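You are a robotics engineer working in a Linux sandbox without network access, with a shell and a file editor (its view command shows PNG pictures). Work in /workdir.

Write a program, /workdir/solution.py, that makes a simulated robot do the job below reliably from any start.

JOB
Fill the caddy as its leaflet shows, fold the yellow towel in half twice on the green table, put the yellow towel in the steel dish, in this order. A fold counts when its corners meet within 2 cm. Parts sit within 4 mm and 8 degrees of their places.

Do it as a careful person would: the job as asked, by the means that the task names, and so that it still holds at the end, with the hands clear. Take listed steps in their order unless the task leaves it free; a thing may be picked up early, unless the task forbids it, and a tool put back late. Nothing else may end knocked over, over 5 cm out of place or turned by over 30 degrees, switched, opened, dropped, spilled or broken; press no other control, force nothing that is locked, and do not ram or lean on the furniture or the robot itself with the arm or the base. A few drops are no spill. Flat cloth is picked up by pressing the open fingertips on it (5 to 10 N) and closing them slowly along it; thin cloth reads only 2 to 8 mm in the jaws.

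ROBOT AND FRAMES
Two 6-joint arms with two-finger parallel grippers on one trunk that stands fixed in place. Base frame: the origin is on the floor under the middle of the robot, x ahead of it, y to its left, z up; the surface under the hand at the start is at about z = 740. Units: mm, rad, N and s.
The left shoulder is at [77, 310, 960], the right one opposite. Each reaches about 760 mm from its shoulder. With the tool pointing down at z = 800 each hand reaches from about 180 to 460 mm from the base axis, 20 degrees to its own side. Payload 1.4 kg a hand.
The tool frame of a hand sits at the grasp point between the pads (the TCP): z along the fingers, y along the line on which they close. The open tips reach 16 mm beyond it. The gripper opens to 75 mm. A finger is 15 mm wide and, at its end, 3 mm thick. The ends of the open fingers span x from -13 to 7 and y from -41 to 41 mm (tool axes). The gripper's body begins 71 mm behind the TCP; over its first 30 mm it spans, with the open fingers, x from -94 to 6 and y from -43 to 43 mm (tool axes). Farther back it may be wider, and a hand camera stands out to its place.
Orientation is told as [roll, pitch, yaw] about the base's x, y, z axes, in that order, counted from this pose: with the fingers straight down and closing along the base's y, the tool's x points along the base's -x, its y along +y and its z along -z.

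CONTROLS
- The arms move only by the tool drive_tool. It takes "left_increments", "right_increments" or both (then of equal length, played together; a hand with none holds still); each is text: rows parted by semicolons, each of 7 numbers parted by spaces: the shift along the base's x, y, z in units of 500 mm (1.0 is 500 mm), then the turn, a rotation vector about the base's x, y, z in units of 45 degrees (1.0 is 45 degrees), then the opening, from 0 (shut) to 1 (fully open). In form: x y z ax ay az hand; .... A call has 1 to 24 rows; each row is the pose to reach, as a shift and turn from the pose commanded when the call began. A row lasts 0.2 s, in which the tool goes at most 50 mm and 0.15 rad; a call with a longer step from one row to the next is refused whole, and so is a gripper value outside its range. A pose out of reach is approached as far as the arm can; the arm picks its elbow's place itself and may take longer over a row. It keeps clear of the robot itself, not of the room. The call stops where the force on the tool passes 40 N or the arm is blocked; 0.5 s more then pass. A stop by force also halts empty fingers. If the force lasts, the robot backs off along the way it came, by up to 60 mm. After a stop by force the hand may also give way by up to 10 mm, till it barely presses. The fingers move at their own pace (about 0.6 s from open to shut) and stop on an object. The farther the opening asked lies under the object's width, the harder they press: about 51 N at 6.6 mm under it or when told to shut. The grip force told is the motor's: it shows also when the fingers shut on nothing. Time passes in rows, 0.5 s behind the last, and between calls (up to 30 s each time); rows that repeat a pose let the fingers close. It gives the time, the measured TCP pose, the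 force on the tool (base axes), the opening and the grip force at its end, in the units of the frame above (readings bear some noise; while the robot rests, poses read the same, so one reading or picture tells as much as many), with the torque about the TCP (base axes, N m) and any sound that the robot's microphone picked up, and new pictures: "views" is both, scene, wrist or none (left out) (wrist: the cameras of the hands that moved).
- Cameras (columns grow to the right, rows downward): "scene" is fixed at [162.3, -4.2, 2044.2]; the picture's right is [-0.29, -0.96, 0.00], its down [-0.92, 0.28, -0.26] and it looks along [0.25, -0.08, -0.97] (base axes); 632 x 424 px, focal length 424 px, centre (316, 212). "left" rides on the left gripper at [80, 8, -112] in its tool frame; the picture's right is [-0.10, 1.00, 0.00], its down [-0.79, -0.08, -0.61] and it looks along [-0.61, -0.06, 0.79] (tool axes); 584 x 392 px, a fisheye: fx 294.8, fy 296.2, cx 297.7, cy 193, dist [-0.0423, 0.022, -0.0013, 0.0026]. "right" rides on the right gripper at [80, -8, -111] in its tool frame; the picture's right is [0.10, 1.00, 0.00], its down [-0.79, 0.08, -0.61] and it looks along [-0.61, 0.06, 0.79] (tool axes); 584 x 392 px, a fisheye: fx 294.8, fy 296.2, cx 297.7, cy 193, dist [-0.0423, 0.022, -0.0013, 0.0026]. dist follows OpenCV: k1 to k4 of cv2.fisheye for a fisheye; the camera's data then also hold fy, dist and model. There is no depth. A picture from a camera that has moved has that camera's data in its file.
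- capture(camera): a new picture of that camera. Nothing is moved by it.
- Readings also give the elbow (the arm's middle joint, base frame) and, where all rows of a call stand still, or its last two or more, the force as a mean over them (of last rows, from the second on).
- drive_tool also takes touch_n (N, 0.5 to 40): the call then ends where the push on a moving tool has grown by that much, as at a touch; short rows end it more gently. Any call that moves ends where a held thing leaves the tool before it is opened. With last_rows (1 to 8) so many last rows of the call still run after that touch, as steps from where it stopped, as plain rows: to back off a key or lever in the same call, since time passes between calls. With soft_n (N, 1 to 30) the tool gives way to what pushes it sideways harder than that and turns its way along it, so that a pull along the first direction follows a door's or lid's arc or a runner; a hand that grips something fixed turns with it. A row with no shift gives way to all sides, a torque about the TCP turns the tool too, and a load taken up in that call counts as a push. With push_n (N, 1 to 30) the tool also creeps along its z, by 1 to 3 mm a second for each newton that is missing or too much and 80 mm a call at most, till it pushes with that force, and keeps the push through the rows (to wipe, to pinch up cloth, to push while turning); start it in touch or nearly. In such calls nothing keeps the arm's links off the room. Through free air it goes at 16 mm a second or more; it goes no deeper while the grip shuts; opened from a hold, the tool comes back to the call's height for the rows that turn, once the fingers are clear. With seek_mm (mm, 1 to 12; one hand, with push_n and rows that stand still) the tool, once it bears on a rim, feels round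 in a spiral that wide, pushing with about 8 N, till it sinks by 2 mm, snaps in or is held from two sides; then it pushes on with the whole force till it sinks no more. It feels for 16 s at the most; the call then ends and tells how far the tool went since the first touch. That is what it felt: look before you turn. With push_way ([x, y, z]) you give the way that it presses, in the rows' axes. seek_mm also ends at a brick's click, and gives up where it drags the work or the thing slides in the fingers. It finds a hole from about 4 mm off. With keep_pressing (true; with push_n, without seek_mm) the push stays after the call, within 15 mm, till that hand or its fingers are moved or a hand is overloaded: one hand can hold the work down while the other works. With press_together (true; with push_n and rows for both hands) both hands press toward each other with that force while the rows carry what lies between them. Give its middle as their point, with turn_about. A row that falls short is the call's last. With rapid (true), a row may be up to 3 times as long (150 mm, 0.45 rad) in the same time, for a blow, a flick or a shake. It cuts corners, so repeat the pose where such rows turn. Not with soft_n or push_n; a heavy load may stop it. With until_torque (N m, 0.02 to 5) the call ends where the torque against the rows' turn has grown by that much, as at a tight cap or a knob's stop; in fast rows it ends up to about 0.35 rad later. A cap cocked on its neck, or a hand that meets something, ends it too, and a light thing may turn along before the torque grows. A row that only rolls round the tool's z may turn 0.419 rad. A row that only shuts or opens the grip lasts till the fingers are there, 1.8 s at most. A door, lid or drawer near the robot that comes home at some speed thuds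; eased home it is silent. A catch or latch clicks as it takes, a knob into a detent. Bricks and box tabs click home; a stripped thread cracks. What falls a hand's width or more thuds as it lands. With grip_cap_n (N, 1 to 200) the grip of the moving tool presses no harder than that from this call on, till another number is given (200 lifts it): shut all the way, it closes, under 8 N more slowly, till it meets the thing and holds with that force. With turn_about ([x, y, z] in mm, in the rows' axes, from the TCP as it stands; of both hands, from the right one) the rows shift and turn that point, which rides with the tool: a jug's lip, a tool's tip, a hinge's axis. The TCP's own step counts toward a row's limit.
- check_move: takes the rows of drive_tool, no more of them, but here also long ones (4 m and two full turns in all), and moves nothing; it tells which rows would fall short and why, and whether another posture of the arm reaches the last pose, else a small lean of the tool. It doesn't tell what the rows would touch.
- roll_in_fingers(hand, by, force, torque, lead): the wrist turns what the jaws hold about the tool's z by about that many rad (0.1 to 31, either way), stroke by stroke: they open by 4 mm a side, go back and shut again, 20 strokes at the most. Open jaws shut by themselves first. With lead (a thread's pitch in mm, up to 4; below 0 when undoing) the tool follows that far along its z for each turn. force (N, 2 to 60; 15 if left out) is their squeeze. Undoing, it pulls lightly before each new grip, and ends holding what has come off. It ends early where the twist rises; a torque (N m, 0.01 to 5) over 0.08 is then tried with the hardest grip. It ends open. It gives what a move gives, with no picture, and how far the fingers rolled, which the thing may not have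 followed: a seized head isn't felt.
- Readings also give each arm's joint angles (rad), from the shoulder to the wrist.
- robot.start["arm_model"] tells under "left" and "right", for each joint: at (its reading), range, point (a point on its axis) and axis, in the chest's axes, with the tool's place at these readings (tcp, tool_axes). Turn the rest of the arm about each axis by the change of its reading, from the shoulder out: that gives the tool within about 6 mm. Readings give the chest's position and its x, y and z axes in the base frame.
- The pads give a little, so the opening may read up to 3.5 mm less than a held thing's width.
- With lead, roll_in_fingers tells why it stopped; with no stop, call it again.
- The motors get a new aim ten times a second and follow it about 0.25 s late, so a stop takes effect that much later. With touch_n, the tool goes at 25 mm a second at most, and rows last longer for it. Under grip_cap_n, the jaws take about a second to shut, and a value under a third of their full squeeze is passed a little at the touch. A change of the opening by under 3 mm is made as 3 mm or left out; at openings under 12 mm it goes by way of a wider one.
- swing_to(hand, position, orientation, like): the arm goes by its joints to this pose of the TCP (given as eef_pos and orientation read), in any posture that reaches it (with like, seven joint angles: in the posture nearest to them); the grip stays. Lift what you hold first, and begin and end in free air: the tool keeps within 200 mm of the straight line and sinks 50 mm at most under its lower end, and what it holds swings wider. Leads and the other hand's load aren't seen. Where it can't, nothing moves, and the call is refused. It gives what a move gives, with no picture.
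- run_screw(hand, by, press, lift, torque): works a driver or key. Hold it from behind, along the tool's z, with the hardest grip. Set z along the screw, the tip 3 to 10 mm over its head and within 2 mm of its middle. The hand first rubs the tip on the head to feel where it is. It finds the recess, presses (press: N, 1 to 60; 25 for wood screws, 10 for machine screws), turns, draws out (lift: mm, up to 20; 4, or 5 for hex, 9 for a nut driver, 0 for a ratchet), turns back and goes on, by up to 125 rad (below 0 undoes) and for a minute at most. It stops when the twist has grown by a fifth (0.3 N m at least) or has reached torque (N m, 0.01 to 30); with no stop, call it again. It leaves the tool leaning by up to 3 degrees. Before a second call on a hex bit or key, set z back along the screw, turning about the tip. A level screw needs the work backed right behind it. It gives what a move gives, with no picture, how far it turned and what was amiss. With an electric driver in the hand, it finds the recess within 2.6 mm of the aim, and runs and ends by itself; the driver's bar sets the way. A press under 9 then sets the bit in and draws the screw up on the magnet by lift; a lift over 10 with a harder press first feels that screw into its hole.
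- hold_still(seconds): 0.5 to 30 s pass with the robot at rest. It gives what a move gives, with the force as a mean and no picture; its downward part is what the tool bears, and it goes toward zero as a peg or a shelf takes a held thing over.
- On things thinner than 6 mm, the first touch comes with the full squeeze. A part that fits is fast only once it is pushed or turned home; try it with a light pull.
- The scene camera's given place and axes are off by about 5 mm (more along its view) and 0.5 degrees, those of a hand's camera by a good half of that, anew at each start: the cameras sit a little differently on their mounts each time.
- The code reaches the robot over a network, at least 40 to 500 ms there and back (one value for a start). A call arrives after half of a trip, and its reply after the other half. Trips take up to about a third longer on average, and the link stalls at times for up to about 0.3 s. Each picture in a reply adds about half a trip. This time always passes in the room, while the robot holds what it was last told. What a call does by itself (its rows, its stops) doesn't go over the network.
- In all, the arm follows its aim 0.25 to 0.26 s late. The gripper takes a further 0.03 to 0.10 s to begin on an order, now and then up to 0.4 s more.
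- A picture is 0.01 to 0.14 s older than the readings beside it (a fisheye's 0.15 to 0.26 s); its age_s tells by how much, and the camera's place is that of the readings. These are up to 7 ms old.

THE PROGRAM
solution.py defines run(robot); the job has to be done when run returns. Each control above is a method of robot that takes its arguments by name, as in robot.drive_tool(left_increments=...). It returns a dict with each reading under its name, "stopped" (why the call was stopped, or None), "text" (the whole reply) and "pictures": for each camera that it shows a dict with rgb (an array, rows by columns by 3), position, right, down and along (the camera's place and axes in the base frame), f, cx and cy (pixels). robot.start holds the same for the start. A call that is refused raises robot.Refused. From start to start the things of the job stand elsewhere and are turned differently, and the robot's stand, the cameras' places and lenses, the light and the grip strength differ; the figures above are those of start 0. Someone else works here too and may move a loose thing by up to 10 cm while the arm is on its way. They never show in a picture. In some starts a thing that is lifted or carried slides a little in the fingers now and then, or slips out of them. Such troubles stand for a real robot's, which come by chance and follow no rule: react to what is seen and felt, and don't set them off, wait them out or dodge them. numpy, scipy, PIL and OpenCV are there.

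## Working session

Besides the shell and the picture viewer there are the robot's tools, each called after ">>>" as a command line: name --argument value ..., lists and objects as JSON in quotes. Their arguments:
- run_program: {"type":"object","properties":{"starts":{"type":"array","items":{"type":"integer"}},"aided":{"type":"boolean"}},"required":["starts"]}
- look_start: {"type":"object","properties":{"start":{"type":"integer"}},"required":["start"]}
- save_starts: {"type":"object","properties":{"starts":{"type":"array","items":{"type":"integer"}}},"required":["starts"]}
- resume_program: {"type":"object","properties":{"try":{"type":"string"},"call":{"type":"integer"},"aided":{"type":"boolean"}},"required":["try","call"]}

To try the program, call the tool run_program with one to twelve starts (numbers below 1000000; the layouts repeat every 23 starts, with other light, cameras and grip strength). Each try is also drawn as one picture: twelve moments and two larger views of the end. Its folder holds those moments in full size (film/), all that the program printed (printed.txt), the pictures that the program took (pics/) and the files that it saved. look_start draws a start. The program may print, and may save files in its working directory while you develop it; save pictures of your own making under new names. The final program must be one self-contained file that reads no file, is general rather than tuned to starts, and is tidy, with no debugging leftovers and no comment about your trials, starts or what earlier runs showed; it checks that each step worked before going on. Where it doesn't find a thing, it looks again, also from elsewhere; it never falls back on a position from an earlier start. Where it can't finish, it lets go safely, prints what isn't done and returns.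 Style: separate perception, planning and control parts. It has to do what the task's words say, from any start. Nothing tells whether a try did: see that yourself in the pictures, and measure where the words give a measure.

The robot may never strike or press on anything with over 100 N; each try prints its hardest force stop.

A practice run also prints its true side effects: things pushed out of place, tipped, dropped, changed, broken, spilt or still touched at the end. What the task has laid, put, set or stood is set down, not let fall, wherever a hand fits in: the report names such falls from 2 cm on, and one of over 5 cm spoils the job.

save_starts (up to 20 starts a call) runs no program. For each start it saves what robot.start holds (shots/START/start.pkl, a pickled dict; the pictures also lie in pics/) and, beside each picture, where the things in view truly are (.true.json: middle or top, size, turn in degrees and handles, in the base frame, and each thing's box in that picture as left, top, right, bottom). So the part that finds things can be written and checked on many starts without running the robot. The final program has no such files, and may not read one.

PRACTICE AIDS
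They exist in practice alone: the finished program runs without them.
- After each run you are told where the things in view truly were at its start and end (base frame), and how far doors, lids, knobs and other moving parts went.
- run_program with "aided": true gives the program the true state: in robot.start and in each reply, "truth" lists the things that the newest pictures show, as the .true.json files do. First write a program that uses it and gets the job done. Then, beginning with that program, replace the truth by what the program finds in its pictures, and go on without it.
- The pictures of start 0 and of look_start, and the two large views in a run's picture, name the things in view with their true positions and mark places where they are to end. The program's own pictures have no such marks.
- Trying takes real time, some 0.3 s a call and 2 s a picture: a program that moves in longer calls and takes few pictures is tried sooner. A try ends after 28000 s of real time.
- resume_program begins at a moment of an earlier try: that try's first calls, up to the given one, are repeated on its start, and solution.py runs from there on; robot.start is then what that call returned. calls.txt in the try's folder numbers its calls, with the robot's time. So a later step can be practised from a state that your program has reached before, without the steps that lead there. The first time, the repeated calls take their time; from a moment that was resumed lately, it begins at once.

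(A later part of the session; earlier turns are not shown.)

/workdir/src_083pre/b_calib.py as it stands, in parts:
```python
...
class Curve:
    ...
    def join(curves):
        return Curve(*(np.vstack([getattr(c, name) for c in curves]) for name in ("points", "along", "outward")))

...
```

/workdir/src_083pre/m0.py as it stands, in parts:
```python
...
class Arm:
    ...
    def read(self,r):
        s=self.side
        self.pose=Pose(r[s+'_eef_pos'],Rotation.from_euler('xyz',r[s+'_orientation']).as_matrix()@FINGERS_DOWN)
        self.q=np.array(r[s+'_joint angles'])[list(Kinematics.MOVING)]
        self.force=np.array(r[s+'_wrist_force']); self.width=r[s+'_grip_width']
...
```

View /workdir/w/a.png

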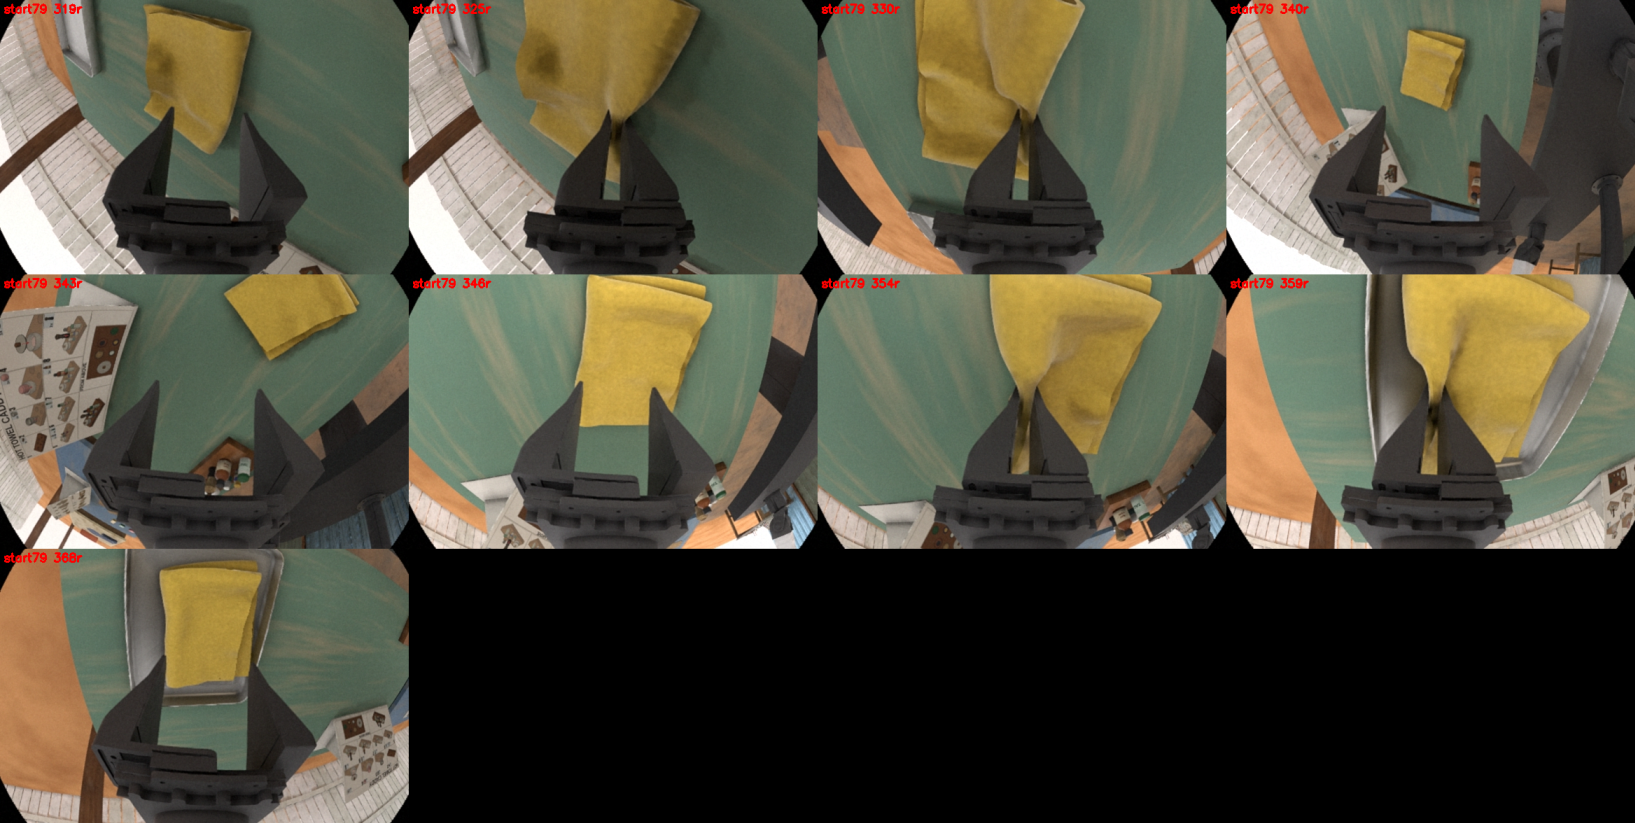

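```bash
cd /workdir; for d in runs/062_start* runs/076_start* runs/082_start*; do awk -v d=${d:5:11} '/ rect pairs/{p=$4" "$5} / == /{print d,$1,p,"->",$4,$5,$6,$7,$8,$9}' $d/dbg.txt; done | sed 's/\[[0-9-]*,[0-9-]*,74[0-9]\]//g'
```

```text
062_start58 20  -> left 7 21.7   
062_start58 37  -> left 14 61.9   
062_start58 55  -> left 7 94.0   
062_start58 71  -> right 7 120.8   
062_start58 89  -> left 14 155.8   
062_start58 107  -> left 7 192.2   
062_start58 123  -> right 7 219.6   
062_start58 141  -> left 7 255.6   
062_start58 378 [-10,-16,18] [17,-15,5] -> 2310 [16,-8,4] [-1,0,9] [19,15,33] max 25
062_start59 20  -> left 7 19.2   
062_start59 37  -> left 7 57.0   
062_start59 55  -> left 7 86.6   
062_start59 71  -> left 7 110.7   
062_start59 88  -> left 7 135.6   
062_start59 104  -> left 7 162.5   
062_start59 120  -> left 14 188.8   
062_start59 136  -> left 7 214.6   
062_start60 31  -> left 7 50.3   
062_start60 47  -> left 7 76.0   
062_start60 65  -> left 7 105.2   
062_start60 85  -> left 7 141.3   
062_start60 101  -> left 7 168.7   
062_start60 117  -> left 7 195.0   
062_start60 134  -> left 7 220.8   
062_start60 150  -> left 7 248.3   
062_start61 20  -> left 7 20.6   
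062_start61 37  -> left 23 58.2   
062_start61 54  -> left 7 85.0   
062_start61 73  -> left 7 114.9   
062_start61 89  -> left 23 139.5   
062_start61 114  -> left 32 181.1   
062_start61 131  -> left 23 207.8   
062_start61 147  -> left 7 232.1   
062_start61 571 [-6,-9,4] [3,-1,9] -> 3210 [3,-2,5] [0,-8,13] [3,6,23] max 15
062_start62 20  -> left 7 22.2   
062_start62 42  -> left 7 70.6   
062_start62 59  -> left 7 98.2   
062_start62 74  -> right 49 121.2   
062_start62 83  -> left 40 143.6   
062_start62 99  -> left 32 171.6   
062_start62 116  -> left 14 199.5   
062_start62 133  -> left 32 227.8   
062_start62 158  -> left 7 272.4   
062_start62 540 [18,12,0] [5,-1,13] -> 0123 [3,0,8] [-6,4,13] [12,18,25] max 23
062_start63 20  -> left 7 24.0   
062_start63 46  -> right 7 87.1   
062_start63 64  -> left 7 124.5   
062_start63 80  -> left 23 157.5   
062_start63 97  -> left 7 188.4   
062_start63 113  -> left 23 217.4   
062_start63 129  -> left 32 248.3   
062_start63 146  -> left 14 278.6   
062_start64 20  -> left 7 20.6   
062_start64 38  -> left 7 59.1   
062_start64 55  -> left 14 87.8   
062_start64 70  -> left 14 110.7   
062_start64 86  -> left 7 136.1   
062_start64 102  -> left 7 160.3   
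062_start64 118  -> left 23 185.7   
062_start64 138  -> left 7 219.5   
062_start64 543 [-14,-10,1] [-9,3,10] -> 2301 [-10,0,7] [-10,8,15] [10,14,24] max 25
062_start65 20  -> left 7 22.2   
062_start65 37  -> left 7 61.0   
062_start65 55  -> left 7 90.8   
062_start65 71  -> left 23 115.8   
062_start65 87  -> left 32 143.3   
062_start65 104  -> left 23 171.2   
062_start65 121  -> left 14 201.4   
062_start65 138  -> left 23 230.1   
062_start65 300 [2,-8,14] [1,4,11] -> 3210 [2,1,6] [7,-11,8] [1,6,29] max 18
062_start66 20  -> left 32 26.9   
062_start66 37  -> left 7 73.6   
062_start66 54  -> left 23 108.6   
062_start66 69  -> right 40 138.8   
062_start66 87  -> left 7 178.9   
062_start66 106  -> left 32 221.3   
062_start66 122  -> left 7 254.7   
062_start66 138  -> left 7 288.1   
062_start66 369 [-11,-4,17] [-1,-1,9] -> 3210 [-1,0,6] [-2,-10,9] [2,20,21] max 30
062_start67 20  -> left 7 21.2   
062_start67 37  -> left 7 60.9   
062_start67 54  -> left 7 90.0   
062_start67 69  -> right 7 114.6   
062_start67 87  -> left 23 149.5   
062_start67 106  -> left 23 186.6   
062_start67 123  -> left 23 214.6   
062_start67 147  -> left 7 258.7   
062_start67 328 [-2,-11,12] [5,-5,9] -> 3210 [6,-4,3] [2,-4,9] [8,10,24] max 15
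062_start68 20  -> left 7 20.7   
062_start68 37  -> left 7 58.5   
062_start68 54  -> left 7 88.1   
062_start68 69  -> left 7 112.3   
062_start68 90  -> left 7 147.0   
062_start68 106  -> left 23 174.2   
062_start68 122  -> left 14 202.0   
062_start68 147  -> left 7 245.8   
062_start68 439 [-3,-12,9] [4,1,10] -> 2301 [4,-2,6] [6,-9,12] [7,7,30] max 16
062_start69 20  -> left 7 20.3   
062_start69 37  -> left 14 57.6   
062_start69 54  -> left 7 85.7   
062_start69 70  -> right 32 109.2   
062_start69 88  -> left 49 140.9   
062_start69 97  -> right 49 158.9   
062_start69 115  -> left 32 192.9   
062_start69 134  -> left 7 228.1   
062_start69 151  -> left 14 256.2   
076_start70 20  -> left 7 21.7   
076_start70 38  -> left 7 61.3   
076_start70 55  -> left 7 91.5   
076_start70 78  -> left 14 131.9   
076_start70 95  -> left 7 159.8   
076_start70 111  -> right 32 186.1   
076_start70 128  -> left 23 219.2   
076_start70 155  -> left 23 271.7   
076_start70 539 [-2,-9,13] [5,-6,12] -> 0123 [4,-6,7] [-6,-3,10] [-7,12,19] max 21
076_start71 20  -> left 7 20.5   
076_start71 37  -> left 7 60.8   
076_start71 54  -> left 32 92.2   
076_start71 70  -> left 7 116.1   
076_start71 86  -> left 32 142.0   
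076_start71 120  -> left 7 201.8   
076_start71 136  -> left 7 227.9   
076_start71 152  -> left 32 253.3   
076_start71 361 [-8,-15,3] [2,-3,7] -> 3210 [2,-3,5] [3,-4,17] [8,15,28] max 20
076_start71 613 [-1,-8,7] [4,-4,4] -> 2301 [1,-4,5] [-2,-12,13] [-4,0,21] max 12
076_start72 51  -> left 7 71.8   
076_start72 67  -> left 7 97.9   
076_start72 84  -> left 7 126.0   
076_start72 100  -> left 7 150.4   
076_start72 116  -> right 7 176.0   
076_start72 134  -> right 7 211.5   
076_start72 150  -> right 7 237.5   
076_start72 166  -> right 7 265.1   
076_start72 723 [-2,-16,10] [-20,5,3] -> 3210 [-19,1,1] [-5,3,12] [-9,14,13] max 19
076_start73 20  -> left 0 24.1   
076_start73 38  -> left 7 66.0   
076_start73 56  -> left 14 99.8   
076_start73 72  -> left 7 127.8   
076_start73 88  -> left 23 156.5   
076_start73 105  -> right 32 188.2   
076_start73 123  -> left 14 225.3   
076_start73 141  -> left 14 262.8   
076_start73 362 [-8,-12,3] [1,-3,10] -> 2301 [0,-4,8] [-2,-2,16] [0,13,27] max 17
076_start73 609 [-11,-15,6] [0,-4,6] -> 3210 [0,-5,5] [-11,6,17] [1,15,21] max 20
076_start73 680 [-2,-5,6] [0,-5,5] -> 3210 [0,-5,5] [4,-4,15] [6,13,19] max 19
076_start74 20  -> left 7 24.8   
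076_start74 25  -> right 49 45.3   
076_start75 31  -> left 7 58.3   
076_start75 47  -> left 7 89.5   
076_start75 65  -> left 7 124.2   
076_start75 80  -> left 7 152.8   
076_start75 96  -> left 0 184.2   
076_start75 114  -> left 7 222.9   
076_start75 131  -> left 14 255.7   
076_start75 149  -> left 14 291.0   
076_start75 503 [-8,-13,8] [-1,-5,13] -> 1032 [-2,-5,13] [10,-3,21] [8,29,43] max 35
076_start76 20  -> left 7 21.7   
076_start76 37  -> left 14 62.4   
076_start76 55  -> left 7 93.6   
076_start76 71  -> left 7 120.7   
076_start76 87  -> left 32 148.0   
076_start76 104  -> right 7 176.8   
076_start76 122  -> left 23 213.1   
076_start76 144  -> left 7 256.3   
076_start76 323 [-5,-16,7] [2,3,12] -> 3210 [1,2,7] [-11,11,16] [-9,23,19] max 25
076_start76 535 [-2,-10,7] [1,-3,10] -> 2301 [1,-2,6] [-7,-2,12] [2,9,23] max 14
076_start77 31  -> left 7 46.9   
076_start77 47  -> left 14 70.9   
076_start77 64  -> left 7 98.8   
076_start77 80  -> left 14 121.4   
076_start77 96  -> left 14 146.6   
076_start77 132  -> left 7 210.9   
076_start77 148  -> left 7 236.7   
076_start77 164  -> left 7 261.1   
076_start78 31  -> right 40 53.7   
076_start78 73  -> left 0 143.4   
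076_start78 91  -> left 7 181.4   
076_start78 108  -> left 7 214.6   
076_start78 123  -> left 9 240.0   
076_start78 139  -> left 7 272.4   
076_start78 158  -> left 9 305.5   
076_start78 174  -> left 7 336.6   
076_start78 190  -> left 7 369.3   
076_start79 20  -> left 7 25.2   
076_start79 37  -> left 14 69.1   
076_start79 54  -> left 7 101.5   
076_start79 70  -> left 32 130.8   
076_start79 78  -> right 49 145.7   
076_start79 97  -> left 7 185.5   
076_start79 115  -> right 40 223.8   
076_start79 133  -> left 7 261.2   
076_start79 151  -> left 7 299.1   
076_start79 315 [-7,-13,1] [-1,5,12] -> 3210 [-3,3,5] [-7,5,20] [3,16,21] max 16
076_start79 511 [7,-26,5] [0,-2,11] -> 3210 [1,-4,5] [-7,-4,19] [1,3,24] max 11
076_start80 20  -> left 7 20.3   
076_start80 38  -> left 7 57.2   
076_start80 55  -> left 23 87.1   
076_start80 71  -> left 7 111.5   
076_start80 87  -> left 14 137.5   
076_start80 103  -> left 14 162.9   
076_start80 119  -> left 32 188.6   
076_start80 160  -> left 7 262.1   
076_start80 176  -> left 7 287.1   
076_start80 648 [-5,-11,10] [4,-1,8] -> 2301 [5,-4,5] [0,3,13] [9,14,20] max 19
076_start81 20  -> left 7 19.2   
076_start81 37  -> left 14 56.6   
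076_start81 55  -> left 7 87.3   
076_start81 71  -> right 7 112.8   
076_start81 89  -> left 14 145.8   
076_start81 108  -> left 7 181.1   
076_start81 125  -> right 7 208.2   
076_start81 143  -> left 7 242.3   
076_start81 375 [-2,-10,9] [-1,-3,10] -> 2301 [-2,-3,6] [-1,-11,11] [-3,0,21] max 11
082_start82 20  -> left 7 23.8   
082_start82 38  -> left 7 65.4   
082_start82 55  -> left 7 96.9   
082_start82 70  -> left 7 123.7   
082_start82 86  -> left 7 151.5   
082_start82 102  -> left 7 186.3   
082_start82 118  -> left 14 216.6   
082_start82 142  -> left 7 263.2   
082_start82 412 [-7,-9,12] [2,4,12] -> 3120 [8,-23,5] [1,3,6] [11,-11,19] max 27
082_start83 31  -> left 7 51.4   
082_start83 47  -> left 7 78.0   
082_start83 54  -> left 7 89.1   
082_start83 71  -> left 7 119.1   
082_start83 87  -> left 7 148.4   
082_start83 103  -> left 7 177.3   
082_start83 119  -> left 7 205.0   
082_start83 135  -> left 7 231.4   
082_start83 155  -> left 7 268.7   
082_start83 171  -> left 32 296.0   
082_start83 709 [-5,-12,5] [-1,-1,7] -> 0123 [-1,-3,6] [1,-9,15] [-2,2,24] max 11
082_start84 20  -> left 7 20.3   
082_start84 39  -> left 23 61.0   
082_start85 20  -> left 7 20.4   
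082_start85 37  -> left 7 55.4   
082_start85 54  -> left 7 81.7   
082_start85 69  -> right 49 103.5   
082_start85 78  -> left 40 125.4   
082_start85 94  -> left 32 152.2   
082_start85 114  -> left 14 185.9   
082_start85 130  -> left 32 212.0   
082_start85 171  -> left 7 285.0   
082_start85 187  -> left 7 309.6   
082_start85 448 [-13,-11,2] [2,-1,14] -> 3210 [0,-2,5] [-3,-12,12] [14,5,21] max 24
082_start86 20  -> left 7 20.7   
082_start86 37  -> right 7 59.6   
082_start86 55  -> left 7 93.8   
082_start86 87  -> left 23 156.6   
082_start86 104  -> left 7 185.0   
082_start86 120  -> left 23 212.0   
082_start86 136  -> right 7 245.4   
082_start86 153  -> left 32 271.8   
082_start86 171  -> left 14 305.3   
082_start86 493 [-3,-13,12] [0,-3,9] -> 3210 [0,-2,5] [4,-9,8] [2,5,18] max 14
082_start87 20  -> left 7 21.0   
082_start88 20  -> left 7 22.3   
082_start88 37  -> left 7 58.5   
082_start88 54  -> left 7 87.3   
082_start88 70  -> left 23 112.2   
082_start88 86  -> left 32 139.2   
082_start88 106  -> left 23 174.3   
082_start88 123  -> left 14 204.2   
082_start88 139  -> left 23 230.9   
082_start88 444 [-2,-13,12] [1,-2,8] -> 3210 [1,-3,5] [6,-7,9] [2,8,19] max 16
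082_start89 20  -> left 32 21.4   
082_start89 38  -> left 7 62.1   
082_start89 55  -> left 23 90.9   
082_start89 70  -> right 40 117.3   
082_start89 88  -> left 7 151.5   
082_start89 107  -> left 32 187.7   
082_start89 123  -> left 7 215.8   
082_start89 139  -> left 7 243.4   
082_start89 343 [-2,-12,17] [1,1,15] -> 3210 [0,-1,6] [0,-14,9] [2,0,27] max 14
082_start90 20  -> left 7 25.8   
082_start90 37  -> left 7 67.5   
082_start90 55  -> left 7 101.6   
082_start90 70  -> right 7 130.2   
082_start90 87  -> left 23 167.6   
082_start90 109  -> left 23 216.9   
082_start90 125  -> left 23 247.4   
082_start90 141  -> left 32 278.9   
082_start90 181  -> left 32 357.5   
082_start90 201  -> left 7 409.6   
082_start90 378 [-9,-10,15] [0,-6,5] -> 3120 [10,-27,1] [0,-4,5] [14,-8,30] max 28
082_start91 20  -> left 7 26.4   
082_start91 37  -> left 7 68.7   
082_start91 53  -> right 32 96.2   
082_start91 71  -> left 7 134.9   
082_start91 88  -> left 7 170.1   
082_start91 104  -> left 7 200.5   
082_start91 120  -> left 23 232.2   
082_start91 137  -> left 14 266.1   
082_start91 157  -> left 7 307.2   
082_start91 338 [-3,-7,11] [3,2,13] -> 3210 [2,1,6] [1,-6,11] [7,9,20] max 16
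082_start91 681 [-5,-13,12] [3,-5,10] -> 3210 [2,-6,5] [0,-9,10] [1,6,23] max 15
082_start92 20  -> left 7 22.9   
082_start92 38  -> left 14 62.8   
082_start92 56  -> left 7 94.3   
082_start92 72  -> right 32 119.5   
082_start92 90  -> left 49 153.7   
082_start92 109  -> left 32 192.1   
082_start92 126  -> left 7 224.3   
082_start92 142  -> left 14 253.8   
082_start92 413 [-12,-15,4] [1,-1,8] -> 3210 [0,-3,5] [-1,-18,15] [6,-3,29] max 18
082_start93 20  -> left 7 19.9   
082_start93 37  -> left 7 55.5   
082_start93 54  -> left 7 83.2   
082_start93 69  -> left 14 106.0   
082_start93 90  -> left 7 140.0   
082_start93 106  -> right 32 164.6   
082_start93 124  -> left 23 197.2   
082_start93 146  -> left 23 239.1   
```

```bash
cd /workdir; cat > w/t37.py <<'E'
import glob,re,numpy as np
for d in sorted(glob.glob('/workdir/runs/076_*')+glob.glob('/workdir/runs/082_*')):
    L=open(d+'/dbg.txt').read().split('\n')
    for i,l in enumerate(L):
        if ' before pairs' in l:
            o=[d[-7:],l.split()[0]]
            for x in (l,next(x for x in L[i:] if ' left pairs' in x or ' left four' in x),next(x for x in L[i:] if ' rect ' in x)):
                if 'pairs' not in x: continue
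                v=[np.array(g.split(','),float) for g in re.findall(r'\[(-?\d+,-?\d+,-?\d+)\]',x)[:4]]
                lo=np.linalg.norm((v[0]-v[2])[:2]); o.append('| L%s R%s'%(v[1].astype(int).tolist(),v[3].astype(int).tolist()))
                if x is l:
                    t=[np.array(g.replace('.',' ').split(),float) for g in re.findall(r'\[([-\d. ]+)\]',x.split('tips')[1])]; o.append('lo %.0f tips %.0f'%(lo,np.linalg.norm(t[0]-t[1])))
            print(' '.join(o).replace(', ',','))
E
python w/t37.py
```

```text
start70 477 | L[39,-16,37] R[40,-3,50] lo 273 tips 229 | L[-2,-9,13] R[5,-6,12] | L[-2,-9,13] R[5,-6,12]Traceback (most recent call last):
  File "/workdir/w/t37.py", line 7, in <module>
    for x in (l,next(x for x in L[i:] if ' left pairs' in x or ' left four' in x),next(x for x in L[i:] if ' rect ' in x)):
                                                                                  ~~~~^^^^^^^^^^^^^^^^^^^^^^^^^^^^^^^^^^^
StopIteration
```

```bash
cd /workdir; ls; wc -l src/*.py
```

```text
old
pics
runs
shots
solution.py
src
src_019
src_022
src_031
src_040
src_058
src_062
src_074
src_076
src_080pre
src_082
src_083pre
start0
w
   223 src/a_geom.py
   502 src/b_calib.py
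   373 src/c_things.py
   158 src/d_scene.py
   287 src/d_towel.py
    36 src/dev.py
   622 src/e_cloth.py
   172 src/e_space.py
   181 src/e_transfer.py
   163 src/f_rig.py
   107 src/g_moves.py
   345 src/h_caddy.py
   640 src/i_towel.py
    51 src/j_job.py
    46 src/m0.py
   101 src/x0.py
    51 src/x1.py
    44 src/x11.py
    38 src/x12.py
    28 src/x13.py
    13 src/x14.py
    17 src/x15.py
    25 src/x16.py
    32 src/x17.py
    22 src/x18.py
    67 src/x2.py
  4344 total
```

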